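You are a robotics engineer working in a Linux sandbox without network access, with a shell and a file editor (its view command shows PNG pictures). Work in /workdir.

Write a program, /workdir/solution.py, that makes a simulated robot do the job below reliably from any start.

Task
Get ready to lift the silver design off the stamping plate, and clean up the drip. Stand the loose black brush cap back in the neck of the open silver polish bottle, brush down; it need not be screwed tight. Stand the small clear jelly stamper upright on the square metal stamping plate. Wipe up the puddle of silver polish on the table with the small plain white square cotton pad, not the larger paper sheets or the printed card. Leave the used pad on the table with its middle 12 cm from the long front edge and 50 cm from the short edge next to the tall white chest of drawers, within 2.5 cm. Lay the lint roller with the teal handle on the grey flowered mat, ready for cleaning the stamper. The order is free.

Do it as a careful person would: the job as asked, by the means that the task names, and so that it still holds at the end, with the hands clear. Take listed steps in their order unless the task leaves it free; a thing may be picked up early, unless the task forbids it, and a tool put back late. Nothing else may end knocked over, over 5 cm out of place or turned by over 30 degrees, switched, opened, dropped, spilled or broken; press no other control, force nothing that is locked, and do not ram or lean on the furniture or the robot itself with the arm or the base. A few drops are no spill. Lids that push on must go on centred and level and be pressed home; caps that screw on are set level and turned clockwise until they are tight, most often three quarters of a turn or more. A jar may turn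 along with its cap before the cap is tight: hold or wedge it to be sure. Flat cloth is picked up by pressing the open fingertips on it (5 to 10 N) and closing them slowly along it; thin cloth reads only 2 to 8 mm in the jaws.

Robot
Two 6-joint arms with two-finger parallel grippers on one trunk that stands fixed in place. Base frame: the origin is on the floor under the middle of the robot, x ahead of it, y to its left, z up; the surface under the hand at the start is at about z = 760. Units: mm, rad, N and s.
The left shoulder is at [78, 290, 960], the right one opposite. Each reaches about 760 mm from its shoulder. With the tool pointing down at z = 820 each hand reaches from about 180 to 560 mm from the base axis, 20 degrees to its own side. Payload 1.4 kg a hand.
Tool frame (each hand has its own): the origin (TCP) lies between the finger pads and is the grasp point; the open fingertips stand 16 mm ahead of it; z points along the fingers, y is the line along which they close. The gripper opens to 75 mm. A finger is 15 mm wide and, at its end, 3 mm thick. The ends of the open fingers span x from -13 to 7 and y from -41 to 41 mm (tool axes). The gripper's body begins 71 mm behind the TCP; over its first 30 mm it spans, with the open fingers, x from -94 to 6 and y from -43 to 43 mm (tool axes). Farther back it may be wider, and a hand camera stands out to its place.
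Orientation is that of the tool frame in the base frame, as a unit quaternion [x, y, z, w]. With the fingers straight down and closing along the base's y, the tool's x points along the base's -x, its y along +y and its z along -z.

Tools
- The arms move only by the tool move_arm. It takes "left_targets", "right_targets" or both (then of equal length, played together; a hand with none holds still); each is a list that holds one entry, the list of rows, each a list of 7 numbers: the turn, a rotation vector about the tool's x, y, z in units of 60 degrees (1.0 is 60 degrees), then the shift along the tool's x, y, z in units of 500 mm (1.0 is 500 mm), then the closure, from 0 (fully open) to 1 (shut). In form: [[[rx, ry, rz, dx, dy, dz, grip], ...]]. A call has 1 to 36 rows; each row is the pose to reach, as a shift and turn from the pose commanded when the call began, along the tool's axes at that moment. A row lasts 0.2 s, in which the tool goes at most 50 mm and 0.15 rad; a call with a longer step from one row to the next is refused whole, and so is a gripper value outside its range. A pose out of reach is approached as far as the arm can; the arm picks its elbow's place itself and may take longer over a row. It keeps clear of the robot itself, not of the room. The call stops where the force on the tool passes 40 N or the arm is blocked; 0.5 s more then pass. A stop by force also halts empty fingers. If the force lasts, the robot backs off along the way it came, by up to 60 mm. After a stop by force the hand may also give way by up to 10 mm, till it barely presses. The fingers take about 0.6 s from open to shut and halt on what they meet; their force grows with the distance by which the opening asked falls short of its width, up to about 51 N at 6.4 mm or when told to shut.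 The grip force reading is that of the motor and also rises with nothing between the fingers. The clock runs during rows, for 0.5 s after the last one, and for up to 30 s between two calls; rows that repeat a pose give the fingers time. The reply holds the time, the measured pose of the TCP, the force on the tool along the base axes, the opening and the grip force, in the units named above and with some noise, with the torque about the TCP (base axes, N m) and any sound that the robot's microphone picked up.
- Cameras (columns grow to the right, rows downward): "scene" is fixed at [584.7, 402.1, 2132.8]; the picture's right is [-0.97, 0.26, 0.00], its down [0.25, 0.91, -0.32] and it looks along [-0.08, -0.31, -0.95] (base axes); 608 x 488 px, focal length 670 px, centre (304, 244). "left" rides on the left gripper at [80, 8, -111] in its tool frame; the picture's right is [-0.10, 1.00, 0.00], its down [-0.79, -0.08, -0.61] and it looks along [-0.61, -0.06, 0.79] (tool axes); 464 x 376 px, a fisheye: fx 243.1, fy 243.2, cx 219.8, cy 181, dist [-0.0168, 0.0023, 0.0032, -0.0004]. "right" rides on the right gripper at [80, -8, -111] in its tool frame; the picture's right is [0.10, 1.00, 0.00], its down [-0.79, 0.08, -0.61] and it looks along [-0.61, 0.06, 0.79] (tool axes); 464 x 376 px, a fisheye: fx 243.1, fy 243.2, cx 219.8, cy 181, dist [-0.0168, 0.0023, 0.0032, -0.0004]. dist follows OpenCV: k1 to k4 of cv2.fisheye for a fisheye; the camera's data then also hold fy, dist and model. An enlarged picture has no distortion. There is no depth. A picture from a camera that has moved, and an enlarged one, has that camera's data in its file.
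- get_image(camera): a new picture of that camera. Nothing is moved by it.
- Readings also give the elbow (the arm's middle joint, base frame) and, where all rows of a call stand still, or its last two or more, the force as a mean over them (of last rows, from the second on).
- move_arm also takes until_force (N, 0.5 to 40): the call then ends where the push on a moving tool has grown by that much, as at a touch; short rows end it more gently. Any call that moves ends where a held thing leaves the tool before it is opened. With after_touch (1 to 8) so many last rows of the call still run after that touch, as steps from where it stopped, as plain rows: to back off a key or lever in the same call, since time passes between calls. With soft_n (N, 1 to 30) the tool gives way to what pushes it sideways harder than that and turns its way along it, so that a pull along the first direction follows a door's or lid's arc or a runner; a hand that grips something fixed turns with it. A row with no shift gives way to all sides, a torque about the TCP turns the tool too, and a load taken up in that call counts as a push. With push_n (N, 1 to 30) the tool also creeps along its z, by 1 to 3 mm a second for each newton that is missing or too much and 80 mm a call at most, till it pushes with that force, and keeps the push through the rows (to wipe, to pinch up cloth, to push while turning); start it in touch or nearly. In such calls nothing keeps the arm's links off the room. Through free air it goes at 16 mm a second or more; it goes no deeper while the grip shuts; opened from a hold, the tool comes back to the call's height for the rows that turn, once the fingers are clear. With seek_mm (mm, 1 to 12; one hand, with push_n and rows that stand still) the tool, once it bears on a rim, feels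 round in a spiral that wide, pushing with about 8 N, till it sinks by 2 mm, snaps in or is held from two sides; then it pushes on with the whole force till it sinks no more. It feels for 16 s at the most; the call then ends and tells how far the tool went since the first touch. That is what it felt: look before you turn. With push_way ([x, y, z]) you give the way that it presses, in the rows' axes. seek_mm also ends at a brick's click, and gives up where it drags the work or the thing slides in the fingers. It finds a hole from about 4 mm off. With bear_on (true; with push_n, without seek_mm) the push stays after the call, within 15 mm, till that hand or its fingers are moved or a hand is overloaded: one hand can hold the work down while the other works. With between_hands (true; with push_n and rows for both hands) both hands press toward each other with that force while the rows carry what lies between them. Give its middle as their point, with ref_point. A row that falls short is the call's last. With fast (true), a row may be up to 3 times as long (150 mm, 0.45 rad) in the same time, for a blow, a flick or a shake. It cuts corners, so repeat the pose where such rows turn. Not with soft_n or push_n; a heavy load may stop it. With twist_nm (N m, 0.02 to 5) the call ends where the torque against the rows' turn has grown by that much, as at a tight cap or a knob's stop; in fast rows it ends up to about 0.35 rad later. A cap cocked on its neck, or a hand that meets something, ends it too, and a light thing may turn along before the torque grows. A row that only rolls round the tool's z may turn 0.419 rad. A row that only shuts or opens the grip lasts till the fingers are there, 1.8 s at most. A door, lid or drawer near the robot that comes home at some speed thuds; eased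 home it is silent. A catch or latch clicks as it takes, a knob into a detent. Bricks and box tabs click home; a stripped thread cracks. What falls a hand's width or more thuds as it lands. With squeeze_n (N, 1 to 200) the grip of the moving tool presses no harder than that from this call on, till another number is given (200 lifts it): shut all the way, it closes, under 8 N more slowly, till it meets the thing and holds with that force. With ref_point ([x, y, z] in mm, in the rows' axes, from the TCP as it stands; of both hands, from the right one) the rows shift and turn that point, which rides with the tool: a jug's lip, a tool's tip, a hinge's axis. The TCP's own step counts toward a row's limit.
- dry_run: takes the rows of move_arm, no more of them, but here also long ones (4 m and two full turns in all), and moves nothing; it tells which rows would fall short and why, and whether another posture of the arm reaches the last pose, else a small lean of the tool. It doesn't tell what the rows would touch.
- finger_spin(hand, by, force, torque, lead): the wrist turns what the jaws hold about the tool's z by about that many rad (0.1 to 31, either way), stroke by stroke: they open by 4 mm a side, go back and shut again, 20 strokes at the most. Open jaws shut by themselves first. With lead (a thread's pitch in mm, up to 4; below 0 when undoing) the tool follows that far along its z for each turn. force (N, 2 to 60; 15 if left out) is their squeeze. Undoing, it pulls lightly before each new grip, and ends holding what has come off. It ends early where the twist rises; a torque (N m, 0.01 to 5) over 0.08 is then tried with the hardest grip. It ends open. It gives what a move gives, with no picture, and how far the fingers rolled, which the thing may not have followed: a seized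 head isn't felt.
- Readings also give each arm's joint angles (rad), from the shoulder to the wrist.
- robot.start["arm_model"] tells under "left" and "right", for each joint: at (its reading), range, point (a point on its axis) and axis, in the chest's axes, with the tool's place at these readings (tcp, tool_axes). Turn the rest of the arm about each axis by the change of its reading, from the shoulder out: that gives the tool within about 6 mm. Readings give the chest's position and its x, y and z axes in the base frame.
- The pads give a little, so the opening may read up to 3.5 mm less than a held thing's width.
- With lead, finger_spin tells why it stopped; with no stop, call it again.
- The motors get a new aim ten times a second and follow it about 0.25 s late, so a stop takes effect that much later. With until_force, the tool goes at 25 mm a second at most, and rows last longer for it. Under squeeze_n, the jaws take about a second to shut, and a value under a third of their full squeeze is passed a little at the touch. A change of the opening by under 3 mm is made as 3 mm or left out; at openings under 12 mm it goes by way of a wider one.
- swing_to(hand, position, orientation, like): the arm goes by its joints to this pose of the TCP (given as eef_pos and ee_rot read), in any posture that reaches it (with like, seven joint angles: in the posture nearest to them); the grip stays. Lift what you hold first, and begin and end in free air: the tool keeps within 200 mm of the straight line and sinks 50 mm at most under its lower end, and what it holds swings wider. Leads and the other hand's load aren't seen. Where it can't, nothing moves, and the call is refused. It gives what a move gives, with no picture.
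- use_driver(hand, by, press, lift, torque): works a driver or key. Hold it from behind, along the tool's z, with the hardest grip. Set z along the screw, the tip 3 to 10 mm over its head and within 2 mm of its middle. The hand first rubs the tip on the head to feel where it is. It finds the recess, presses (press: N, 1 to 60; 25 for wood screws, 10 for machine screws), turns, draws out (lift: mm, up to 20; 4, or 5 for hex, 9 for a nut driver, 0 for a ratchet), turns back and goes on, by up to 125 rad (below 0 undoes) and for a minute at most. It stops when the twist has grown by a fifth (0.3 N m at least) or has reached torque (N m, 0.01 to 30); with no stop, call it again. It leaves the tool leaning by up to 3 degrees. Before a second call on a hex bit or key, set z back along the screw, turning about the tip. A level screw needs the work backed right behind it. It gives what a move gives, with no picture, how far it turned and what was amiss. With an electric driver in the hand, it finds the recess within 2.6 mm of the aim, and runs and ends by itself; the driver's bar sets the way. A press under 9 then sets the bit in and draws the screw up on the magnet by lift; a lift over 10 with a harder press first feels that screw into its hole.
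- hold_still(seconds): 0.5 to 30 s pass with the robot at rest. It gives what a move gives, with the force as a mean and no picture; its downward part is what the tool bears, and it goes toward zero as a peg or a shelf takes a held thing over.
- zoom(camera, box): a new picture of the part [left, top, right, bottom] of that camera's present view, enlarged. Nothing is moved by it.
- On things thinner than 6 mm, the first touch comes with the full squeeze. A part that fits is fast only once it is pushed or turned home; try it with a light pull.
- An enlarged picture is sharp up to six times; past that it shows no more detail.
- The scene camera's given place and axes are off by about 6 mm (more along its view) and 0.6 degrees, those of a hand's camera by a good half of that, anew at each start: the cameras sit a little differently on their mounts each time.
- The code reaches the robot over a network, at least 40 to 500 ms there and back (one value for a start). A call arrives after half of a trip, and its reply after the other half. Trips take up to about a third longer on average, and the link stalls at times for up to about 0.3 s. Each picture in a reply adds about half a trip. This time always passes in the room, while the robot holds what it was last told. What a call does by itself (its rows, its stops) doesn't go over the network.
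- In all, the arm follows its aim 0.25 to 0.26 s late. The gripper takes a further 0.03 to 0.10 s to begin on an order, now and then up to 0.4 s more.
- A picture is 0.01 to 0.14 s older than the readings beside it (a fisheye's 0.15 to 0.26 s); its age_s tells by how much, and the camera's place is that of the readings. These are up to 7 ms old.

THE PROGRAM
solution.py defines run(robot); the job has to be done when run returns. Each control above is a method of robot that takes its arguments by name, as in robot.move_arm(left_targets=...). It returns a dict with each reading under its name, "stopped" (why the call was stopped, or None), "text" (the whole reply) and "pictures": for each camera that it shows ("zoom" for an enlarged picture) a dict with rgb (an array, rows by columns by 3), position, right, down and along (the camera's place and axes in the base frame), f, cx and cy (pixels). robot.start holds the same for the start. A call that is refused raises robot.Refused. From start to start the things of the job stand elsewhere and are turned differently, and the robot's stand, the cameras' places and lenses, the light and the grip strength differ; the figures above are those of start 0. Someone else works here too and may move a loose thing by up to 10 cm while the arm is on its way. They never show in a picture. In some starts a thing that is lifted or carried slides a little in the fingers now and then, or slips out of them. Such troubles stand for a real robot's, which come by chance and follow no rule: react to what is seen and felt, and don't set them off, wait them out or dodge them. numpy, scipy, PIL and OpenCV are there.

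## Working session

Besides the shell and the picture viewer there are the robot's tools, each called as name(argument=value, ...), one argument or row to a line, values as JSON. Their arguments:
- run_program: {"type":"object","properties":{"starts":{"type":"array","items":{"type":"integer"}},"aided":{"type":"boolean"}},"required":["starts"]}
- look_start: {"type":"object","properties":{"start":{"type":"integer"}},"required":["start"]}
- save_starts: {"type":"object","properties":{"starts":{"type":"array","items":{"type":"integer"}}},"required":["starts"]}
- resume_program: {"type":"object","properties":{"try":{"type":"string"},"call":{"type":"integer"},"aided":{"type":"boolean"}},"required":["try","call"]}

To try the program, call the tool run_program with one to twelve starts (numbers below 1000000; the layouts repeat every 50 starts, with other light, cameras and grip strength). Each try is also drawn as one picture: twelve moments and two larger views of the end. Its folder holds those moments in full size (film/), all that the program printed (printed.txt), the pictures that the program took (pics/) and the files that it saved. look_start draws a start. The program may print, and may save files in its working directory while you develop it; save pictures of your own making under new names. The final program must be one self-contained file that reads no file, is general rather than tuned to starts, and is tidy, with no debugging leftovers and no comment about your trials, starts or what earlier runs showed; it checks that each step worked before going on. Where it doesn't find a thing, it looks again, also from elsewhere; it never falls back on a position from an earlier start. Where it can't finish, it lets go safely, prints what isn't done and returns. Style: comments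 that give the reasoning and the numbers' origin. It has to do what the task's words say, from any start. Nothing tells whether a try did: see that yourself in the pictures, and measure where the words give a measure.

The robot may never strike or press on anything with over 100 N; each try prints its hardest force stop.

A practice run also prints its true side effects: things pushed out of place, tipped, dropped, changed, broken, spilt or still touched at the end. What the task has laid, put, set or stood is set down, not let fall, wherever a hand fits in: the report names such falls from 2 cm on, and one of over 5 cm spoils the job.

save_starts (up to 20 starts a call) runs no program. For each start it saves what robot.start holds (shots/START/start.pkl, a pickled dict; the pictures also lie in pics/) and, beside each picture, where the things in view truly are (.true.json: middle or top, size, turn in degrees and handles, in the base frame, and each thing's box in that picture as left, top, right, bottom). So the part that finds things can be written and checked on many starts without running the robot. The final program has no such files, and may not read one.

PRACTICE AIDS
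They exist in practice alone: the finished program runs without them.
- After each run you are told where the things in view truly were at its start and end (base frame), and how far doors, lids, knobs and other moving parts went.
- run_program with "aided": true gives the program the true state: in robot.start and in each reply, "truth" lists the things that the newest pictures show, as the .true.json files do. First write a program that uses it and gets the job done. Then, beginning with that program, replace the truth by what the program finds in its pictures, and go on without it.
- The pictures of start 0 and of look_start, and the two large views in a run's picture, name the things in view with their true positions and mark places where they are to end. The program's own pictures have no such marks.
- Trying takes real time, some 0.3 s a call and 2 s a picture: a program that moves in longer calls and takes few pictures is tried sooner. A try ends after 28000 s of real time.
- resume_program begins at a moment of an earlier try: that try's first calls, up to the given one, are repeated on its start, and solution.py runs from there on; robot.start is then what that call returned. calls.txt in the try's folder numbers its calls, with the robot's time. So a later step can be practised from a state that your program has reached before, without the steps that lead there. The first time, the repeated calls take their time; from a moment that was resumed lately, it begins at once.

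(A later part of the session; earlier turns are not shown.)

View /workdir/v/b.png

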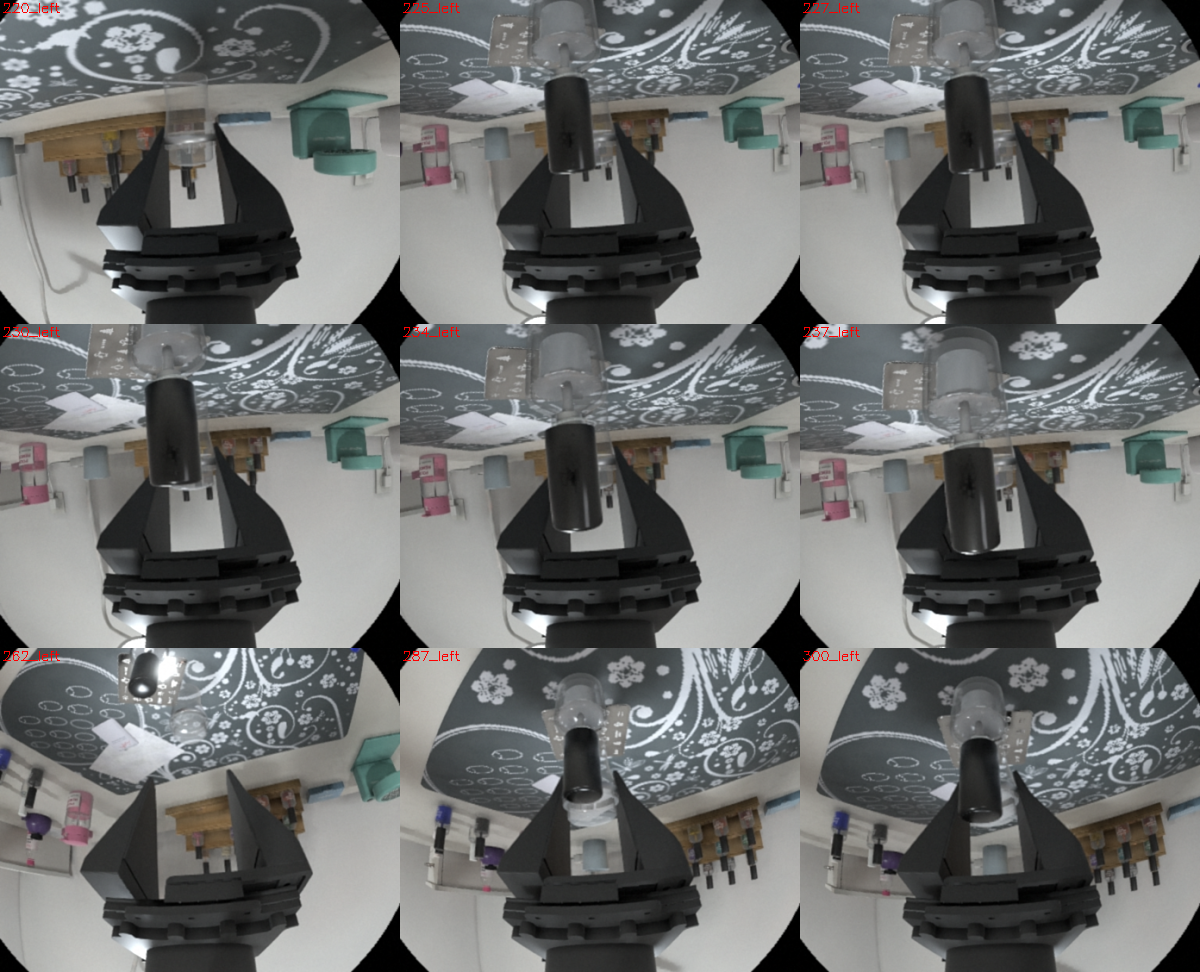

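```bash
cd /workdir; cat src/f_survey.py | sed -n 1,153p; ls runs/063_start40/pics | tail -5
```

```text
# ---------------------------------------------------------------- the table as a whole

class Survey:
    """What the scene camera shows while the arms are parked.

    left tells where things were last left, and stands where the nail stands were at the last look.
    """

    def __init__(self, mat, robot_stand, left, stands):
        self.mat, self.robot_stand = mat, robot_stand
        mat.refresh()
        self.half = np.abs(mat.outline() - mat.centre).max(0)[:2]
        self.near = Plan(mat.views, mat.centre, self.half, 0.4, 25)
        middle, half = at_height(mat.centre + [-130, 40, 0], TABLE_Z), (320, 500)
        self.wide = Plan(mat.scene.cover(corners(middle, half), 0.9), middle, half, 1.0)
        self.places, self.left = {}, left
        for shape in (BOTTLE, CAPPED, PLATE, CAP, STAMPER):
            self.seek(shape, self.near)
        for shape in (ROLLER, PAD):
            self.seek(shape, self.wide)
        self.stands = self._stands(stands)
        self.clutter = self._clutter()

    def __getitem__(self, shape):
        return self.places.get(shape)

    def seek(self, shape, plan):
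        """Notes the place at which a plan shows a thing, if it does."""
        found = shape.find(plan, 16, self.left.get(shape))
        if shape is STAMPER:  # the rings of stands and bottles are like its own, but far clearer
            rings = [ring for rival in (NAIL_STAND, BOTTLE, CAPPED) for ring in rival.find(plan, 16)]
            found = [(x, score) for x, score in found
                     if all(np.linalg.norm(x - place) > 26 or rival < max(0.45, 1.3 * score) for place, rival in rings)]
        for x, score in found:
            if score > shape.least and self._credible(shape, x):
                self.places[shape] = x
                return

    def _credible(self, shape, x):
        if shape is CAPPED:  # the other bottles have caps, too
            return self[BOTTLE] is None and CAPPED in self.left and np.linalg.norm(x - self.left[CAPPED]) < 110
        if shape is CAP:
            return self[CAPPED] is None
        if shape is PLATE:  # a corner of the mat has two of its sides
            return self.on_mat(lifted(x, MAT_Z), 36)
        return shape is not PAD or not self.on_mat(lifted(x, MAT_Z), 0)  # the sheets lie on the mat

    def _stands(self, earlier):
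        """Those in sight, and those that a fallen roller may hide."""
        roller = [] if self[ROLLER] is None else ROLLER.blocks(self[ROLLER])
        hidden = [x for x in earlier if any(distance(x) < 25 for distance, _ in roller)]
        others, stands = [x for x in (self[BOTTLE], self[CAPPED], self[STAMPER]) if x is not None], []
        for x in [x for x, score in NAIL_STAND.find(self.near) if score > NAIL_STAND.least] + hidden:
            if all(np.linalg.norm(x - other) > 29 for other in others + stands):  # nearer, it is the same ring
                stands.append(x)
        return stands

    def on_mat(self, points, margin):
        return (np.abs(self.mat.local(points)) < MAT_HALF - margin).all(-1)

    def around(self):
        """A sharp plan that also takes in the table round the mat."""
        return Plan(self.mat.scene.cover(self.mat.outline(125), 0.4), self.mat.centre, self.half + 125, 0.4)

    def obstacles(self, without=None):
        things = [(shape, x) for shape, x in self.places.items() if shape is not without]
        things += [(NAIL_STAND, x) for x in self.stands]
        return [part for shape, x in things for part in shape.blocks(x)] + self.clutter + [self.robot_stand]

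    def _clutter(self):
        """Whatever has sharp edges beside and behind the mat, taken as tall as it might be for its width."""
        plan = self.wide
        shade = np.log(plan.view.rgb + 12.0)
        sharp = np.linalg.norm(plan.blurred(shade, 0.9) - plan.blurred(shade, 2.5), axis=2) > 0.04
        sharp &= ndimage.minimum_filter(plan.seen, 15) & ~self.on_mat(plan.points, -9)
        sharp &= self.mat.local(plan.points)[..., 0] > -MAT_HALF[0] - 10
        for shape, x in self.places.items():
            for distance, _ in shape.blocks(x):
                sharp &= distance(plan.points) > 20
        found = []
        for gap, width, height in ((3, 4, 15), (8, 22, 72), (3, 58, 180)):  # pens, polish bottles, jars
            mask = ndimage.binary_fill_holes(cv2.morphologyEx(np.uint8(broad(sharp, 1)), cv2.MORPH_CLOSE, disc(gap)))
            mask &= ~self.on_mat(plan.points, -9)
            found.append((plan.distance_to(broad(mask, width / 2)), TABLE_Z + height))
        return found

    def bare_mat(self, without):
        """A function that tells how far points lie inside the part of the mat on which nothing else is."""
        plan = self.near
        shade, mat = np.log(grey(plan.view.rgb) + 12), self.on_mat(plan.points, 0) & plan.seen
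        pale = np.maximum(plan.relief, shade - np.percentile(shade[mat], 30) - 0.25)
        taken = broad(plan.blurred(pale, 1.0) > 0.3, 14 / plan.step) | ~mat  # sheets and cards
        things = self.obstacles(without)
        if self[PLATE] is not None:
            things.append(block(self[PLATE], 0, MAT_Z, (30, 30)))
        for distance, _ in things:
            taken |= distance(plan.points) < 1
        inside = plan.distance_to(taken)
        return lambda points: inside(points) * self.on_mat(points, 0)

    def puddles(self, plan):
        """The patches of polish on the bare table, as their points in a plan of 1 mm, the largest first.

        Silver is hardly darker than the table, but bluer by about 8 per cent, also in a shadow.
        The film that wiping leaves is bluer by 4 at the most.
        """
        shade = np.log(plan.view.rgb + 12.0)
        tint = plan.blurred(shade[..., 2] - shade[..., 0], 1.5)
        tint -= cv2.resize(ndimage.median_filter(tint[::5, ::5], 19), tuple(plan.view.size))
        before_mat = -MAT_HALF[0] - self.mat.local(plan.points)[..., 0]
        bare = ndimage.minimum_filter(plan.seen, 15) & (before_mat > 10) & (before_mat < 215)  # within the table
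        things = self.obstacles() + ([] if self[PAD] is None else [block(self[PAD], 0, TABLE_Z, (27, 27))])
        for distance, _ in things:
            bare &= distance(plan.points) > 5
        distance, top = self.robot_stand  # it is bluish, too, and may be in the line of sight
        bare &= distance(plan.view.C + (plan.points - plan.view.C) / plan.zoom(top)) > 20
        bluish = np.uint8(broad((tint > 0.03) & bare, 2))
        labels, _ = ndimage.label(cv2.morphologyEx(bluish, cv2.MORPH_CLOSE, disc(8)))  # a shadow can split it
        found = []
        for label, box in enumerate(ndimage.find_objects(labels), 1):
            around = tuple(slice(max(side.start - 8, 0), side.stop + 8) for side in box)
            patch = labels[around] == label
            plain = np.abs(plan.relief[around][cv2.dilate(np.uint8(patch), disc(7)) > 0]) < 0.4
            blue = tint[around][patch]
            if (blue > 0.045).sum() > 40 and blue.max() < 0.2 and max(patch.shape) < 120 and plain.mean() > 0.95:
                found.append(plan.points[around][patch])
        return sorted(found, key=len, reverse=True)


def table_edge(view, start, out, half, least):
    """A point of the table's edge and its outward direction, if so many mm of it are seen; else None.

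    It is sought along rays from start outward, up to half to either side. The wooden floor beyond
    the edge is far redder than the table; a shadow's edge makes no such step.
    """
    side, offsets, reach = np.cross(UP, out), np.arange(-half, half + 1, 2.0), np.arange(360.0)
    points = start + offsets[:, None, None] * side + reach[:, None] * out
    shade = np.log(view.sample(points) + 12.0)
    step = ndimage.gaussian_filter(shade[..., 0] - shade[..., 2], (0.7, 3), order=(0, 1))
    step *= ndimage.minimum_filter1d(view.inset(points) > 0, 17, axis=1)
    first = (step > 0.015).argmax(1)
    k, rise = peak(np.where(np.abs(reach - first[:, None] - 5) <= 8, step, 0))
    offsets, k = offsets[rise > 0.02], k[rise > 0.02]
    places, slopes = combinations(reach, np.linspace(-0.1, 0.1, 41))
    votes = np.abs(k - places[:, None] - slopes[:, None] * offsets) < 2
    good = votes[votes.sum(1).argmax()]
    if 2 * good.sum() < least:
        return None
    slope, place = np.polyfit(offsets[good], k[good], 1)
    middle = offsets[good].mean()
    return start + middle * side + (place + slope * middle) * out, unit(out - slope * side)
506_zoom.png
507_zoom.json
507_zoom.png
508_zoom.json
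508_zoom.png
```

```bash
cd /workdir; cat runs/063_start40/pics/508_zoom.json; cat > t113.py <<'E'
"first and last wide zooms of plain runs, resampled over the puddle's area"
import dev,sys,glob,json,numpy as np,cv2
from PIL import Image
M=dev.load();rows=[]
MAT={40:(648,100),41:(548,50),42:(648,50),43:(648,100),44:(598,0),45:(648,0),46:(548,50),47:(548,50),48:(598,50),49:(598,100)}
for s in map(int,sys.argv[2:]):
    fs=sorted(glob.glob(f'runs/{sys.argv[1]}_start{s}/pics/*_zoom.json'));J=[json.load(open(f)) for f in fs]
    P=M.grid(np.array([MAT[s][0]-245,MAT[s][1]-130,760.]),(90,200),0.7)
    good=[]
    for f,j in zip(fs,J):
        j=j.get('camera',j) if isinstance(j.get('camera'),dict) else j
        C=np.array(j['position'])
        if C[2]<1500: continue
        d=P-C;u=d@j['right']/(d@j['along'])*j['f']+j['cx'];v=d@j['down']/(d@j['along'])*j['f']+j['cy']
        good.append((f,u,v,j['f']))
    ims=[]
    for part in (good[9:24],good[-15:]):
        out=np.zeros(P.shape,np.uint8)
        for f,u,v,ff in sorted(part,key=lambda a:a[3]):
            im=np.array(Image.open(f[:-4]+'png').convert('RGB'));h,w=im.shape[:2];ok=(u>0)&(u<w-1)&(v>0)&(v<h-1)
            out[ok]=cv2.remap(im,np.float32(u),np.float32(v),cv2.INTER_LINEAR)[ok]
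        ims.append(np.clip((out/np.median(out,(0,1))-1)*220+150,0,255).astype(np.uint8))
    r=np.hstack(ims);r=np.ascontiguousarray(r);cv2.putText(r,str(s),(2,12),0,.45,(255,0,0));rows.append(r)
Image.fromarray(np.vstack(rows) if rows[0].shape[1]>rows[0].shape[0] else np.hstack(rows)).save('v/b.png')
E
python t113.py 063 40 41 42 44 45; python -c "
from PIL import Image;print(Image.open('v/b.png').size)"
```

```text
{"position": [577.2, 171.2, 1924.1], "right": [-0.375, 0.927, 0.0], "down": [0.8997, 0.364, -0.2409], "along": [-0.2233, -0.0903, -0.9706], "f": 1279.6, "cx": -31.3, "cy": -66.1, "age_s": 0.055}(1144, 1290)
```

View /workdir/v/b.png

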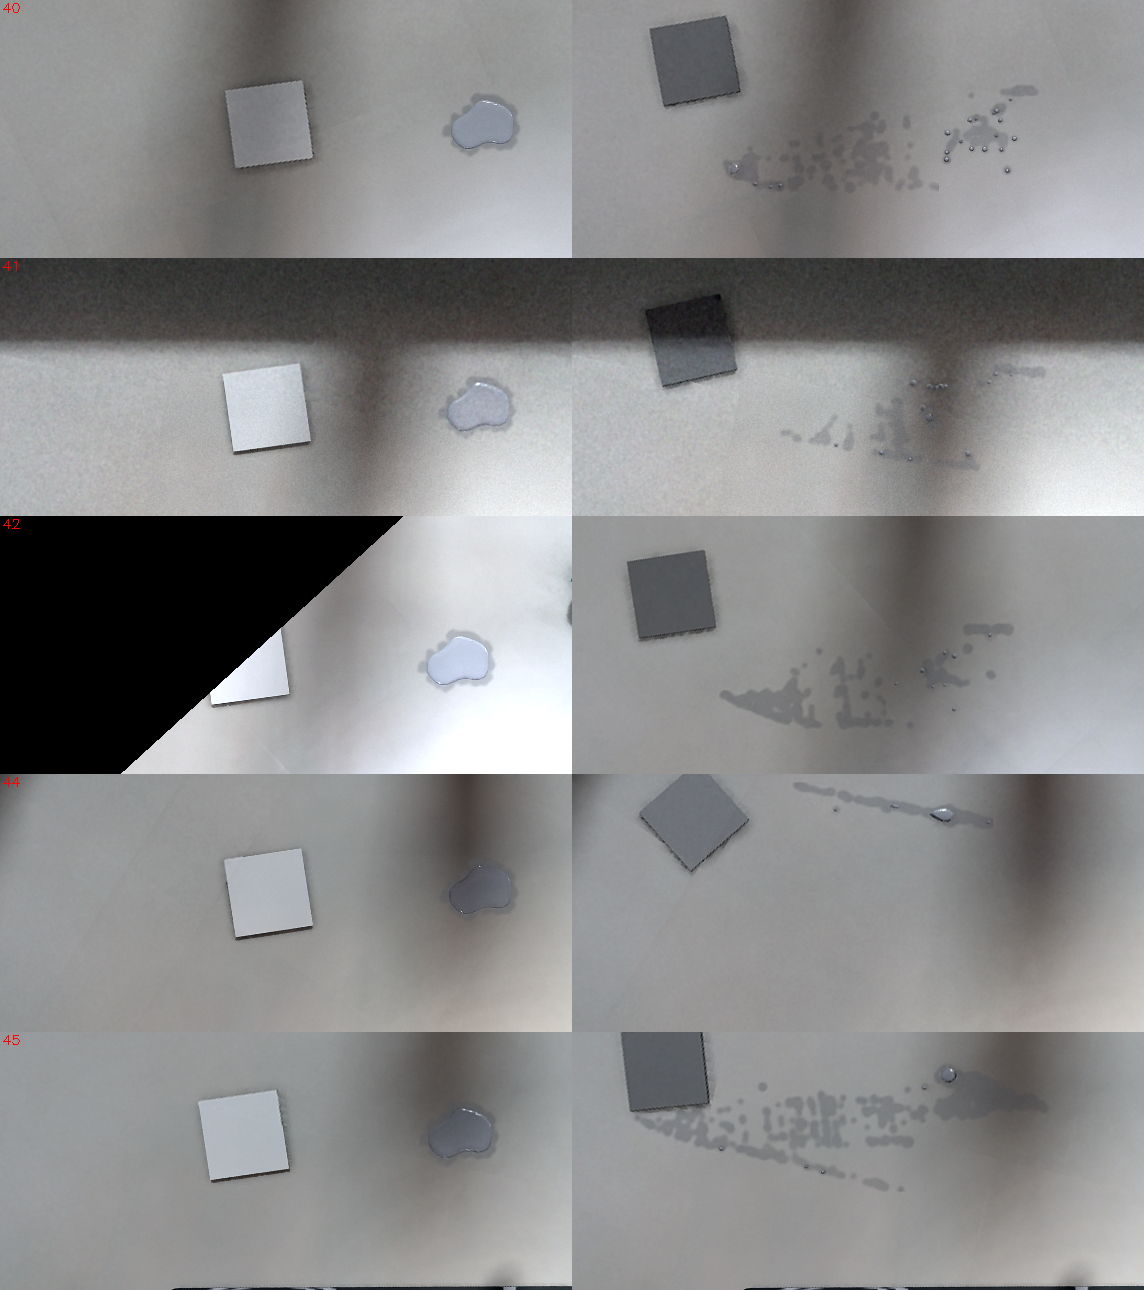

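```bash
cd /workdir; for f in exp*.py; do echo "== $f $(wc -l <$f) $(date -r $f +%d.%H:%M)"; head -2 $f | cut -c1-160; done; sed -n '/^class PadSlide/,/def clings/p' src/h_job.py src/g_errand.py
```

```text
== exp1.py 93 26.17:20
import sys; sys.path.insert(0,'/workdir')
import dev; M=dev.load(); globals().update({k:v for k,v in M.__dict__.items() if not k.startswith('__')})
== exp10.py 16 26.22:06
from exp5 import *
def run(robot):
== exp11.py 29 26.22:25
from exp5 import *
PAD.least_close=0.05
== exp12.py 50 26.22:39
from exp5 import *
PAD.least_close=0.05
== exp13.py 37 26.22:48
from exp5 import *
PAD.least_close=0.05
== exp14.py 36 26.22:53
from exp5 import *
PAD.least_close=0.05
== exp15.py 33 26.23:00
from exp5 import *
PAD.least_close=0.05
== exp16.py 33 26.23:15
from exp5 import *
PAD.least_close=0.05
== exp17.py 17 27.03:54
import devrun,dev,numpy as np
from devrun import M,log,ST
== exp2.py 28 26.18:32
from exp1 import *
def run(robot):
== exp3.py 25 26.18:35
from exp1 import *
def run(robot):
== exp4.py 30 26.18:49
from exp1 import *
def run(robot):
== exp5.py 51 26.22:25
import os,devrun,dev;from devrun import M,log,ST
globals().update({k:v for k,v in M.__dict__.items() if not k.startswith('__') and k not in('run','print')})
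== exp6.py 44 26.20:58
from exp5 import *
PAD.least_close=0.05
== exp7.py 20 26.21:16
import os,devrun,dev,pickle;from devrun import M,log,ST
globals().update({k:v for k,v in M.__dict__.items() if not k.startswith('__') and k not in('run','print')})
== exp8.py 18 26.21:23
import os,devrun,dev,pickle;from devrun import M,log,ST
globals().update({k:v for k,v in M.__dict__.items() if not k.startswith('__') and k not in('run','print')})
== exp9.py 40 26.21:34
from exp5 import *
def run(robot):
class PadSlide:
    """Slides the pad over the table under the fingertips, along the first route that an arm can do.

    A route is a list of stops: x, y, and within how many mm. The pace is 25 mm a second; slower,
    the pad soaks up no more, and only pushes what it cannot hold ahead of it as one bead.
    """

    OPENING, PUSH, STEP = 24.0, 1, 5.0  # the joints' friction adds some newtons to the push

    def __init__(self, arms, survey, routes):
        self.x, self.pressing = survey[PAD], False
        for self.stops in routes:
            self.cost, self.R, self.arm = min((self.plan(arm, survey) for arm in arms), key=lambda plan: plan[0])
            if np.isfinite(self.cost):
                return
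        raise Trouble("neither arm can slide the pad along its way")

    def plan(self, arm, survey):
        """The hand keeps its axes all the way, and a centimetre of reach in hand for its corrections."""
        places = lifted(np.array([self.x[:2]] + [stop[:2] for stop in self.stops]), PAD.z + FINGER[3, 2])
        azimuth = np.radians(np.arange(-120, 121, 5.0))
        R, cost = leaning(azimuth, 0.0), (azimuth + 0.96 * arm.sign) ** 2  # this way the camera also sees the mat
        for p in polyline(places, 3):
            p = np.tile(p, (len(R), 1))
            cost += stretch(arm, p, R) + crowding(arm, p, R, self.OPENING, survey.obstacles())
            cost += survey.robot_stand[0](p + R @ arm.mount[0]) < 5  # from over the stand the pad is hidden
            cost[arm.solve(p, R)[1] < 10] = np.inf
        return cost.min(), R[cost.argmin()], arm

    def over(self, height):
        return lifted(self.x, PAD.z + FINGER[3, 2] + height), self.R

    def run(self):
        self.arm.swing([self.arm.aside(300, 400, 0.5), self.arm.solve(*self.over(130))[0]], opening=self.OPENING)
        self.press()
        while self.stops:
            *stop, within = self.stops[0]
            self.slide(stop, within)
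            self.stops = self.stops[1:]

    def press(self):
        arm = self.arm
        arm.swing([arm.solve(*self.over(60))[0]], opening=self.OPENING)
        arm.locate()
        for height, reach in ((22, 12), (4, 6)):
            self.x = sight(arm, PAD, self.x, reach)
            arm.approach(*self.over(height))
        self.pressing = True
        arm.play([arm.aim] * 8, push_n=self.PUSH)

    def slide(self, stop, within):
        """The joints' friction and the pad's slip take up a part of each go, so each is checked by sight."""
        arm = self.arm
        for _ in range(8):
            way, before = lifted(stop - self.x[:2], 0.0), arm.pose()[0]
            if np.linalg.norm(way) < within:
                return
            arm.glide(before + way, self.STEP, push_n=self.PUSH)
            arm.locate()
            here = arm.pose()[0]
            self.x = self.x + at_height(here - before, 0)
            self.x = sight(arm, PAD, self.x, 10)
            if np.linalg.norm(here[:2] - self.x[:2]) > 14:  # the fingers have slid toward its edge
                self.release()
                self.press()
        if np.linalg.norm(stop - self.x[:2]) > within + 10:
            raise Trouble("the pad does not follow the fingers")

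    def clings(self, pressed):
```

```bash
cd /workdir; for s in 38 39 189; do echo "=== $s"; wc -l runs/062_start$s/log.txt; cat runs/062_start$s/printed.txt | cut -c1-170; done; cat devrun.py
```

```text
=== 38
189 runs/062_start38/log.txt
Could not lay the lint roller on the mat this time: the left arm was stopped: stopped in row 8 (left hand): the held thing left the tool; the commanded pose is now the me
Could not lay the lint roller on the mat this time: the left arm was stopped: stopped in row 7 (left hand): the held thing left the tool; the commanded pose is now the me
Could not lay the lint roller on the mat this time: neither arm can take the lint roller to its place
Could not lay the lint roller on the mat this time: neither arm can take the lint roller to its place
Not done: lay the lint roller on the mat
calls 550 time None real 1435s goal err [  1.5 -12.8]
=== 39
289 runs/062_start39/log.txt
Could not stand the brush cap in the bottle this time: the right arm was stopped: stopped in row 7 (right hand): the held thing left the tool; the commanded pose is now t
Could not stand the stamper on the plate this time: the plate is not where it was
Could not stand the stamper on the plate this time: the right hand does not get to where it is sent
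Could not wipe up the puddle this time: the left arm was stopped: out of reach
Could not stand the stamper on the plate this time: neither arm can take the stamper to its place
Could not stand the stamper on the plate this time: neither arm can take the stamper to its place
Not done: stand the stamper on the plate
calls 755 time None real 1912s goal err [ -0.7 -15.9]
=== 189
290 runs/062_start189/log.txt
Could not stand the brush cap in the bottle this time: the brush cap is not to be seen on the bottle
Could not stand the brush cap in the bottle this time: neither arm can take the brush cap to its place
Could not stand the brush cap in the bottle this time: neither arm can take the brush cap to its place
Could not stand the brush cap in the bottle this time: neither arm can take the brush cap to its place
Not done: stand the brush cap in the bottle
calls 713 time None real 1699s goal err [  1.1 -14. ]
"""development wrapper: the sources plus logging"""
import sys,time,traceback; sys.path.insert(0,'/workdir')
import dev,numpy as np
M=dev.load();np.set_printoptions(precision=1,suppress=True,linewidth=200)
LOG=open('log.txt','w');ST={}
def log(*a): print(f"[{ST['r'].n if 'r' in ST else 0}]",*a,file=LOG,flush=True)
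def wrap(owner,name,after=None,before=None):
    f=getattr(owner,name)
    def g(*a,**k):
        if before: before(*a,**k)
        r=f(*a,**k)
        if after: after(r,*a,**k)
        return r
    setattr(owner,name,g)
def fit_after(r,shape,view,x,reach,edges=None):
    if edges is None and view.C[2]<1500:
        log('   fit',shape.name,'moved',r[0][:2]-x[:2],np.degrees(r[0][2:]-x[2:]),f'score {r[1]:.2f} reach {reach} camz {view.C[2]:.0f}');dev.keep('fit',view,name=shape.name,x0=x,x=r[0],score=r[1],n=ST['r'].n,reach=reach)
wrap(M.Shape,'fit',fit_after)
def seek_before(S,shape,plan): pass
def survey_after(r,S,mat,*a):
    c=mat.centre;log('SURVEY',' | '.join(f"{k.name[4:]} {np.r_[v[:2]-c[:2],np.degrees(v[2:])]}" for k,v in S.places.items()),'stands',len(S.stands),'puddles',[len(p) for p in S.puddles(S.wide)],'scores',ST.pop('sc',''))
    for v in mat.views: dev.keep('mat',v,centre=c,yaw=mat.yaw,n=ST['r'].n)
    dev.keep('wideplan',S.wide.view,n=ST['r'].n)
wrap(M.Survey,'__init__',survey_after)
def find_after(r,shape,plan,*a):
    if r: ST['sc']=ST.get('sc','')+f" {shape.name.split()[-1] if shape is not M.CAPPED else 'capped'} "+'/'.join(f'{s:.2f}' for x,s in [r[0]]+[q for q in r if np.linalg.norm(q[0][:2]-r[0][0][:2])>20][:1])
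wrap(M.Shape,'find',find_after);wrap(M.Roller,'find',find_after)
def errand_after(r,e,arms,survey,*a):
    R=M.compose(e.goal,e.grip)[1];log('ERRAND',e.SHAPE.name,e.arm.side,f'cost {e.cost:.1f} lean at place {np.degrees(np.arccos(-R[2,2])):.0f}','grip',e.grip[0],'goal',e.goal[0]-survey.mat.centre,f'{np.degrees(np.arctan2(e.goal[1][1,0],e.goal[1][0,0])):.0f}')
wrap(M.Errand,'__init__',errand_after)
wrap(M.PadSlide,'__init__',lambda r,e,*a:log('PADSLIDE',e.arm.side,f'cost {e.cost:.1f}',np.array(e.stops)))
def settle_before(a,*x): ST['n0']=ST['r'].n
wrap(M.Arm,'settle',lambda r,a,p,*x:log(f'  settle x{(ST["r"].n-ST["n0"])//3} z {p[2]:.0f}',a.pose()[0]-p),settle_before)
wrap(M.Arm,'approach',lambda r,a,p,R:log(f'  approach z {p[2]:.0f}',a.pose()[0]-p,f'{np.degrees(np.linalg.norm(M.rotvec(a.pose()[1]@R.T))):.1f}deg'))
wrap(M.Arm,'locate',lambda r,a:r is None and log('   no locate at',a.pose()[0]))
wrap(M.Arm,'find_fingers',lambda r,a:r or log('no fingers'))
wrap(M.Arm,'jaws',lambda r,a,o,**k:log('  jaws',o,r))
wrap(M.Errand,'travel',lambda r,e,b:log('  travelled, height',round(e.arm.pose()[0][2]-M.compose(e.base,e.grip)[0][2]),'w',e.arm.width()))
def truth_of(e):
    T=[t for t in ST['r'].last.get('truth') or [] if 'centre' in t];c=e.arm.mat.centre;o=''
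    for t in T:
        if t['name']=='flowered work mat': ST['off']=np.r_[c[:2]-t['centre'][:2],0]
    return {t['name']:t for t in sorted(T,key=lambda t:t['centre'][1])}
def grip_before(e,*o): ST['g']=e.grip
def grip_after(view,e,*o):
    p,R=ST['g'];q,Q=e.grip;a=M.rotvec(R.T@Q)[1];log('   grip slip',Q.T@(p-q),f'{np.degrees(a):.1f} q {ST.get("q",0):.2f} w {e.arm.width()}')
    dev.keep('grip',view,name=e.SHAPE.name,taken=ST['g'],grip=e.grip,mount=e.arm.mount,n=ST['r'].n,x=e.x,bottle=getattr(e,'bottle',None),truth=truth_of(e),pose=e.arm.pose())
wrap(M.Errand,'look_at_grip',grip_after,grip_before)
wrap(M,'search',lambda r,*a:ST.update(q=r[1]))
def cap_truth(e):
    T=truth_of(e)
    if 'polish brush cap' in T and 'silver stamping polish' in T:
        L=[t for t in ST['r'].last['truth'] if t['name']=='polish brush cap' and 'centre' in t];b=T['silver stamping polish'];c=min(L,key=lambda t:np.linalg.norm(np.subtract(t['centre'],b['centre'])))
        return f"true {M.turn(2,e.arm.facing)@(np.array(c['centre'])-[*b['centre'][:2],0])} tilt {c['tilt']} bottle {b['centre']}"
    return ''
def steer_after(r,e,s,h,*b):
    d=e.where(32)-e.where(31);log(f'  steer s {s:.0f} h {h:.0f} miss',r,f'tilt {np.degrees(np.arccos(-d[2])):.1f} | mid',e.where(30.5)+[0,0,808.5],cap_truth(e))
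wrap(M.CapErrand,'steer',steer_after)
wrap(M.CapErrand,'hover',lambda r,e,s,*b:log(f' HOVER {s:.0f} after {(ST["r"].n-ST["n0"])//3} at',e.where(s),cap_truth(e)),settle_before)
wrap(M.CapErrand,'look_at_lean',lambda r,e:log(f' LEAN {e.lean} q {ST["q"]:.2f}',cap_truth(e)))
wrap(M.CapPinch,'__init__',lambda r,e,*a:log('CAPPINCH',e.arm.side,f'cost {e.cost:.1f}',e.lean))
wrap(M.PadSlide,'press',lambda r,e:log('  pressed',e.arm.pose()[0]-e.over(0)[0]))
wrap(M.PadSlide,'slide',lambda r,e,stop,w:log('  slid, pad off',e.x[:2]-stop,'hand off pad',e.arm.pose()[0]-e.over(0)[0],'F',e.arm.reply[e.arm.side+'_contact_force']))
wrap(M.PadSlide,'clings',lambda r,e,p:log('  clings',r,'lift',e.arm.camera().C-p.C))
def edge_after(r,view,start,out,*a):
    log('  edge',start,out,r);view.C[2]<1500 and dev.keep('edge',view)
wrap(M,'table_edge',edge_after)
def goal_after(r,j):
    d=j.mat.local(M.at_height(r,761))-[-298,-250];log('PAD GOAL error',d);ST['goal']=d
wrap(M.Job,'find_pad_goal',lambda r,j:'goal' in ST or goal_after(r,j))
import json;OPT=json.load(open('/workdir/opts.json'))
M.Job.TRIES=OPT.get('tries',2)
for k in OPT.get('skip',[]): setattr(M.Job,k,lambda j:True)
if OPT.get('force'):
    hov=M.CapErrand.hover
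    def forced(e,s,off=0.0):
        if s==M.CAP_LENGTH and 'forced' not in ST:
            ST['forced']=1;hov(e,s);off=OPT['force']*M.heading(float(e.bottle[0]*7.3))[:2];log('FORCED',off);e.steer(s,3,off);e.steer(s,3,off);return
        return hov(e,s,off)
    M.CapErrand.hover=forced
M.print=lambda *a:(log(*a),print(*a))
def run(robot):
    robot=ST['r']=dev.Rec(robot);t=time.time()
    try: M.run(robot)
    except Exception: log(traceback.format_exc());print(traceback.format_exc()[-900:])
    print('calls',robot.n,'time',robot.last.get('time'),f'real {time.time()-t:.0f}s','goal err',ST.get('goal'))
```

```bash
cd /workdir; grep -v "^\[[0-9]*\]    fit the plate" runs/062_start189/log.txt | cut -c1-190 | sed -n 1,125p
```

```text
[51] SURVEY open bottle [-87.6  50.7] | plate [-8.6 11.7 36. ] | brush cap [-20.4 -20.2  24.4] | stamper [-22.1 104.7] | lint roller [-345.4  213.2  -28. ] | cotton pad [-249.7 -147.6    7.7
[51] ERRAND the open bottle left cost 4.5 lean at place 50 grip [ -5.2  -1.4 787.9] goal [ -88.1 -157.1 -761. ] 0
[55]    fit the open bottle moved [-0.2  0. ] [] score 0.46 reach 3 camz 864
[55]    fit the open bottle moved [  0.4 -10.9] [] score 0.21 reach 12 camz 864
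[58]   approach z 823 [-1.  -0.9  1.2] 0.5deg
[59]    fit the open bottle moved [0.1 0.1] [] score 0.37 reach 3 camz 830
[62]   approach z 804 [-1.7 -1.1 -0.7] 0.7deg
[68]    no locate at [463.4 448.7 794.9]
[68]   settle x2 z 795 [ 1.5 -0.6  0. ]
[71]    no locate at [461.8 449.8 784.5]
[74]    no locate at [462.1 449.9 786. ]
[77]    no locate at [461.6 449.7 785.2]
[77]   settle x3 z 788 [-0.3  0.4 -2.7]
[78]   jaws 0 26.1
[80]    no locate at [461.3 449.4 784.9]
[84]    no locate at [452.  241.1 795.4]
[84]   travelled, height 10 w 26.1
[87]   approach z 797 [ 3.3  1.  14.9] 0.2deg
[90]    no locate at [460.4 242.1 791.8]
[90]   settle x1 z 791 [-0.5  0.9  0.9]
[94]   jaws 50.0 50.1
[108] SURVEY open bottle [ -88.2 -156.3] | plate [-8.6 11.8 36. ] | brush cap [-20.4 -20.2  24.7] | stamper [-22.2 104.8] | lint roller [-345.4  213.3  -28. ] | cotton pad [-249.7 -147.6    
[108] ERRAND the brush cap right cost 0.6 lean at place 50 grip [-13.   -1.  781.4] goal [ 672.3 -276.8   57.2] 171
[112]    fit the brush cap moved [-0.2 -0.4] [0.] score 0.62 reach 3 camz 882
[112]    fit the brush cap moved [-0.2 -0.4] [0.] score 0.62 reach 12 camz 882
[115]   approach z 816 [-2.2 -1.7  1.3] 0.2deg
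[116]    fit the brush cap moved [0.1 0. ] [-0.4] score 0.62 reach 3 camz 846
[119]   approach z 797 [0.6 2.4 0. ] 0.4deg
[122]   settle x1 z 788 [0.5 1.3 2.3]
[131]   settle x3 z 781 [ 0.9 -0.2 -1.1]
[132]   jaws 0 15.3
[138]   travelled, height 24 w 15.3
[139]    grip slip [-0.   0.1 -0. ] 0.3 q 0.67 w 15.3
[142]   approach z 889 [-2.1  2.2  7.6] 1.2deg
[145]   steer s 61 h 20 miss [2.1 0.6 3.8] tilt 1.9 | mid [ 11.9   1.3 862.8] 
[148]   steer s 61 h 20 miss [ 2.  -0.6 -0.7] tilt 1.4 | mid [ 11.9   0.4 858.3] 
[151]   steer s 61 h 20 miss [ 1.9 -1.2 -0.8] tilt 1.3 | mid [ 11.8  -0.2 858.2] 
[152]    grip slip [-7.8  0.2 -6.1] 25.2 q 0.30 w 15.3
[152]    fit the open bottle moved [-0.5 -0.5] [] score 0.49 reach 4 camz 1017
[155]   steer s 61 h 17 miss [-5.7 -0.1 -1.4] tilt 25.9 | mid [  7.   -4.3 851.5] 
[158]   steer s 61 h 13 miss [ 0.2 -0.8  1.1] tilt 26.0 | mid [ 12.7  -5.5 850. ] 
[161]   steer s 61 h 10 miss [ 0.6 -1.5 -0.2] tilt 26.0 | mid [ 13.1  -6.1 845.7] 
[164]   steer s 61 h 8 miss [ 0.7 -1.1 -0.2] tilt 26.0 | mid [ 13.3  -5.6 843.7] 
[167]   steer s 61 h 8 miss [ 1.3  1.2 -0.6] tilt 26.0 | mid [ 13.7  -3.6 842.8] 
[170]   steer s 61 h 7 miss [ 1.2  1.1 -0.1] tilt 26.0 | mid [ 13.6  -3.7 842.8] 
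[173]   steer s 61 h 6 miss [ 0.8 -0.5 -0.1] tilt 26.0 | mid [ 13.3  -5.1 842.4] 
[176]   steer s 61 h 6 miss [ 0.2 -1.1 -0.2] tilt 25.9 | mid [ 12.7  -5.6 841.8] 
[179]   steer s 61 h 6 miss [ 0.1 -0.7 -0.7] tilt 25.9 | mid [ 12.7  -5.1 840.7] 
[182]   steer s 61 h 5 miss [ 0.1 -0.2 -0.1] tilt 25.9 | mid [ 12.7  -4.7 840.6] 
[182]  HOVER 61 after 10 at [ 0.1 -0.2  4.7] 
[185]   steer s 61 h -6 miss [-0.4 -0.6  1.2] tilt 25.9 | mid [ 12.1  -5.  830.6] 
[186]    grip slip [0. 0. 0.] 0.0 q 0.18 w 15.3
[189]   steer s 32 h 17 miss [0.3 1.4 0.5] tilt 25.8 | mid [  0.9   1.2 827.3] 
[190]    grip slip [-5.2  0.2 -4. ] 0.6 q 0.32 w 15.3
[190]    fit the open bottle moved [-0.3  0.3] [] score 0.69 reach 3 camz 990
[193]   steer s 32 h 13 miss [-4.9  1.2 -0.8] tilt 26.4 | mid [ -4.3   1.  822. ] 
[194]    grip slip [0. 0. 0.] 0.0 q 0.18 w 15.3
[194]    fit the open bottle moved [-0.1  0.1] [] score 0.71 reach 3 camz 986
[197]   steer s 32 h 10 miss [ 0.   0.1 -0.1] tilt 26.4 | mid [  0.6  -0.1 819.7] 
[198]    grip slip [-5.  -0.5 -3.6] -1.0 q 0.27 w 15.3
[198]    fit the open bottle moved [0.  0.1] [] score 0.64 reach 3 camz 983
[201]   steer s 32 h 8 miss [ 0.2  1.2 -0.9] tilt 25.4 | mid [  0.8   1.  817. ] 
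[202]    grip slip [-3.2 -0.7 -2.8] 0.3 q 0.38 w 15.3
[202]    fit the open bottle moved [0.1 0. ] [] score 0.70 reach 3 camz 983
[205]   steer s 32 h 7 miss [-0.   0.2  0.3] tilt 25.7 | mid [  0.6  -0.1 816.7] 
[206]    grip slip [-3.   0.3 -2.3] 0.4 q 0.34 w 15.3
[206]    fit the open bottle moved [ 0.  -0.1] [] score 0.66 reach 3 camz 983
[209]   steer s 32 h 6 miss [ 0.1 -1.5 -0.3] tilt 26.1 | mid [  0.7  -1.7 815.8] 
[210]    grip slip [-2.1 -0.1 -1.7] 0.7 q 0.29 w 15.3
[210]    fit the open bottle moved [-1.3 -0.8] [] score 0.44 reach 3 camz 983
[213]   steer s 32 h 6 miss [ 0.3 -0.5 -0. ] tilt 26.8 | mid [  1.   -0.7 815.6] 
[214]    grip slip [-0.1 -1.1 -0.4] 0.6 q 0.36 w 15.3
[214]    fit the open bottle moved [-2.3  0.3] [] score 0.27 reach 3 camz 983
[217]   steer s 32 h 6 miss [ 0.1  0.1 -0.3] tilt 27.4 | mid [  0.7  -0.1 815.5] 
[218]    grip slip [-0.4  0.5 -0.3] 1.0 q 0.32 w 15.3
[218]    fit the open bottle moved [-1.4 -1.4] [] score 0.26 reach 3 camz 982
[221]   steer s 32 h 6 miss [-0.5 -0.2  0.6] tilt 28.4 | mid [  0.2  -0.5 815.9] 
[222]    grip slip [-0.3 -0.  -0.2] 0.4 q 0.33 w 15.3
[222]    fit the open bottle moved [-1.5 -1.5] [] score 0.26 reach 3 camz 982
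[225]   steer s 32 h 5 miss [0.7 0.8 1. ] tilt 28.9 | mid [  1.4   0.6 815.8] 
[226]    grip slip [-0.2 -0.1 -0.2] 0.3 q 0.32 w 15.3
[226]    fit the open bottle moved [-1.7  2.3] [] score 0.29 reach 3 camz 981
[229]   steer s 32 h 4 miss [ 1.  -0.5 -0.8] tilt 29.2 | mid [  1.6  -0.7 813.5] 
[230]    grip slip [-8.5 -0.2 -6.9] 0.0 q 0.28 w 15.3
[230]    fit the open bottle moved [-2.5 -0.3] [] score 0.30 reach 3 camz 979
[233]   steer s 32 h 3 miss [-1.1  0.7 -0.4] tilt 29.1 | mid [ -0.5   0.4 812.5] 
[234]    grip slip [-7.  -0.  -5.4] 0.4 q 0.25 w 15.3
[234]    fit the open bottle moved [-1.1  0.7] [] score 0.30 reach 3 camz 980
[237]   steer s 32 h 3 miss [-1.5  0.4 -1.9] tilt 29.5 | mid [ -0.9   0.2 810.9] 
[238]    grip slip [-0.3 -0.1 -0.2] -0.4 q 0.25 w 15.3
[238]    fit the open bottle moved [ 4. -2.] [] score 0.23 reach 3 camz 980
[241]   steer s 32 h 3 miss [ 1.  -1.2 -2.4] tilt 29.1 | mid [  1.6  -1.5 810.4] 
[242]    grip slip [ 7.2 -0.4  5.9] 0.3 q 0.26 w 15.3
[242]    fit the open bottle moved [-1.6  2. ] [] score 0.14 reach 3 camz 980
[245]   steer s 32 h 3 miss [ 5.9 -2.8  1.1] tilt 29.3 | mid [  6.6  -3.1 813.9] 
[246]    grip slip [-0.2 -0.3  0.1] -0.1 q 0.33 w 15.3
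[246]    fit the open bottle moved [ 2.3 -3.4] [] score 0.24 reach 3 camz 981
[249]   steer s 32 h 4 miss [ 0.4 -0.9 -1.2] tilt 29.2 | mid [  1.1  -1.1 812.3] 
[250]    grip slip [0. 0. 0.] 0.0 q 0.18 w 15.3
[250]    fit the open bottle moved [ 0.7 -1.4] [] score 0.35 reach 3 camz 980
[250]  HOVER 32 after 21 at [-0.3  0.5  2.5] 
[251]   jaws 50.0 50.4
[255] Could not stand the brush cap in the bottle this time: the brush cap is not to be seen on the bottle
[266] SURVEY open bottle [ -88.3 -156.3] | plate [-8.7 11.8 36. ] | brush cap [  -2.  -226.9  188.8] | stamper [-22.5 104.8] | lint roller [-345.4  213.1  -28. ] | cotton pad [-249.7 -147.7 
[266] Could not stand the brush cap in the bottle this time: neither arm can take the brush cap to its place
[277] SURVEY open bottle [ -88.3 -156.3] | plate [-8.7 11.8 36. ] | brush cap [  -2.  -226.9  188.8] | stamper [-22.5 104.8] | lint roller [-345.4  213.2  -28. ] | cotton pad [-249.7 -147.7 
[277] ERRAND the stamper right cost 8.8 lean at place 63 grip [ -5.5 -13.2 811.5] goal [  -8.7   11.8 -760. ] -30
[281]    fit the stamper moved [-0.6  0.1] [] score 0.38 reach 3 camz 858
[281]    fit the stamper moved [ 3.9 -5.8] [] score 0.08 reach 12 camz 858
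[284]   approach z 846 [ 0.3 -1.3  2.2] 0.4deg
[285]    fit the stamper moved [0.2 0.2] [] score 0.38 reach 3 camz 824
[288]   approach z 827 [ 0.1 -1.4  2.7] 0.2deg
[291]   settle x1 z 818 [ 0.7  0.2 -1.2]
[297]   settle x2 z 811 [0.7 0.7 0.6]
[298]   jaws 0 32.1
[300]    no locate at [525.  489.4 798.1]
[304]   travelled, height 8 w 32.1
[305]    grip slip [-1.   0.6  1.5] 1.6 q 0.44 w 32.1
[309]   approach z 811 [-0.9  1.6  3.8] 0.9deg
[310]    grip slip [ 0.2 -0.  -0.2] 0.0 q 0.49 w 32.1
[319]   settle x3 z 805 [ 0.5 -0.3 -0.3]
[323]   jaws 50.0 50.1
[337] SURVEY open bottle [ -88.3 -156.3] | plate [ -5.  -19.3  26.6] | brush cap [  -2.  -226.9  188.8] | stamper [-8.   8.2] | lint roller [-345.4  213.2  -28. ] | cotton pad [-249.7 -147.7
[337] ERRAND the stamper right cost 0.9 lean at place 50 grip [  0.   0. 801.] goal [  -5.   -19.3 -760. ] 7
[341]    fit the stamper moved [ 0.  -0.1] [] score 0.33 reach 3 camz 875
```

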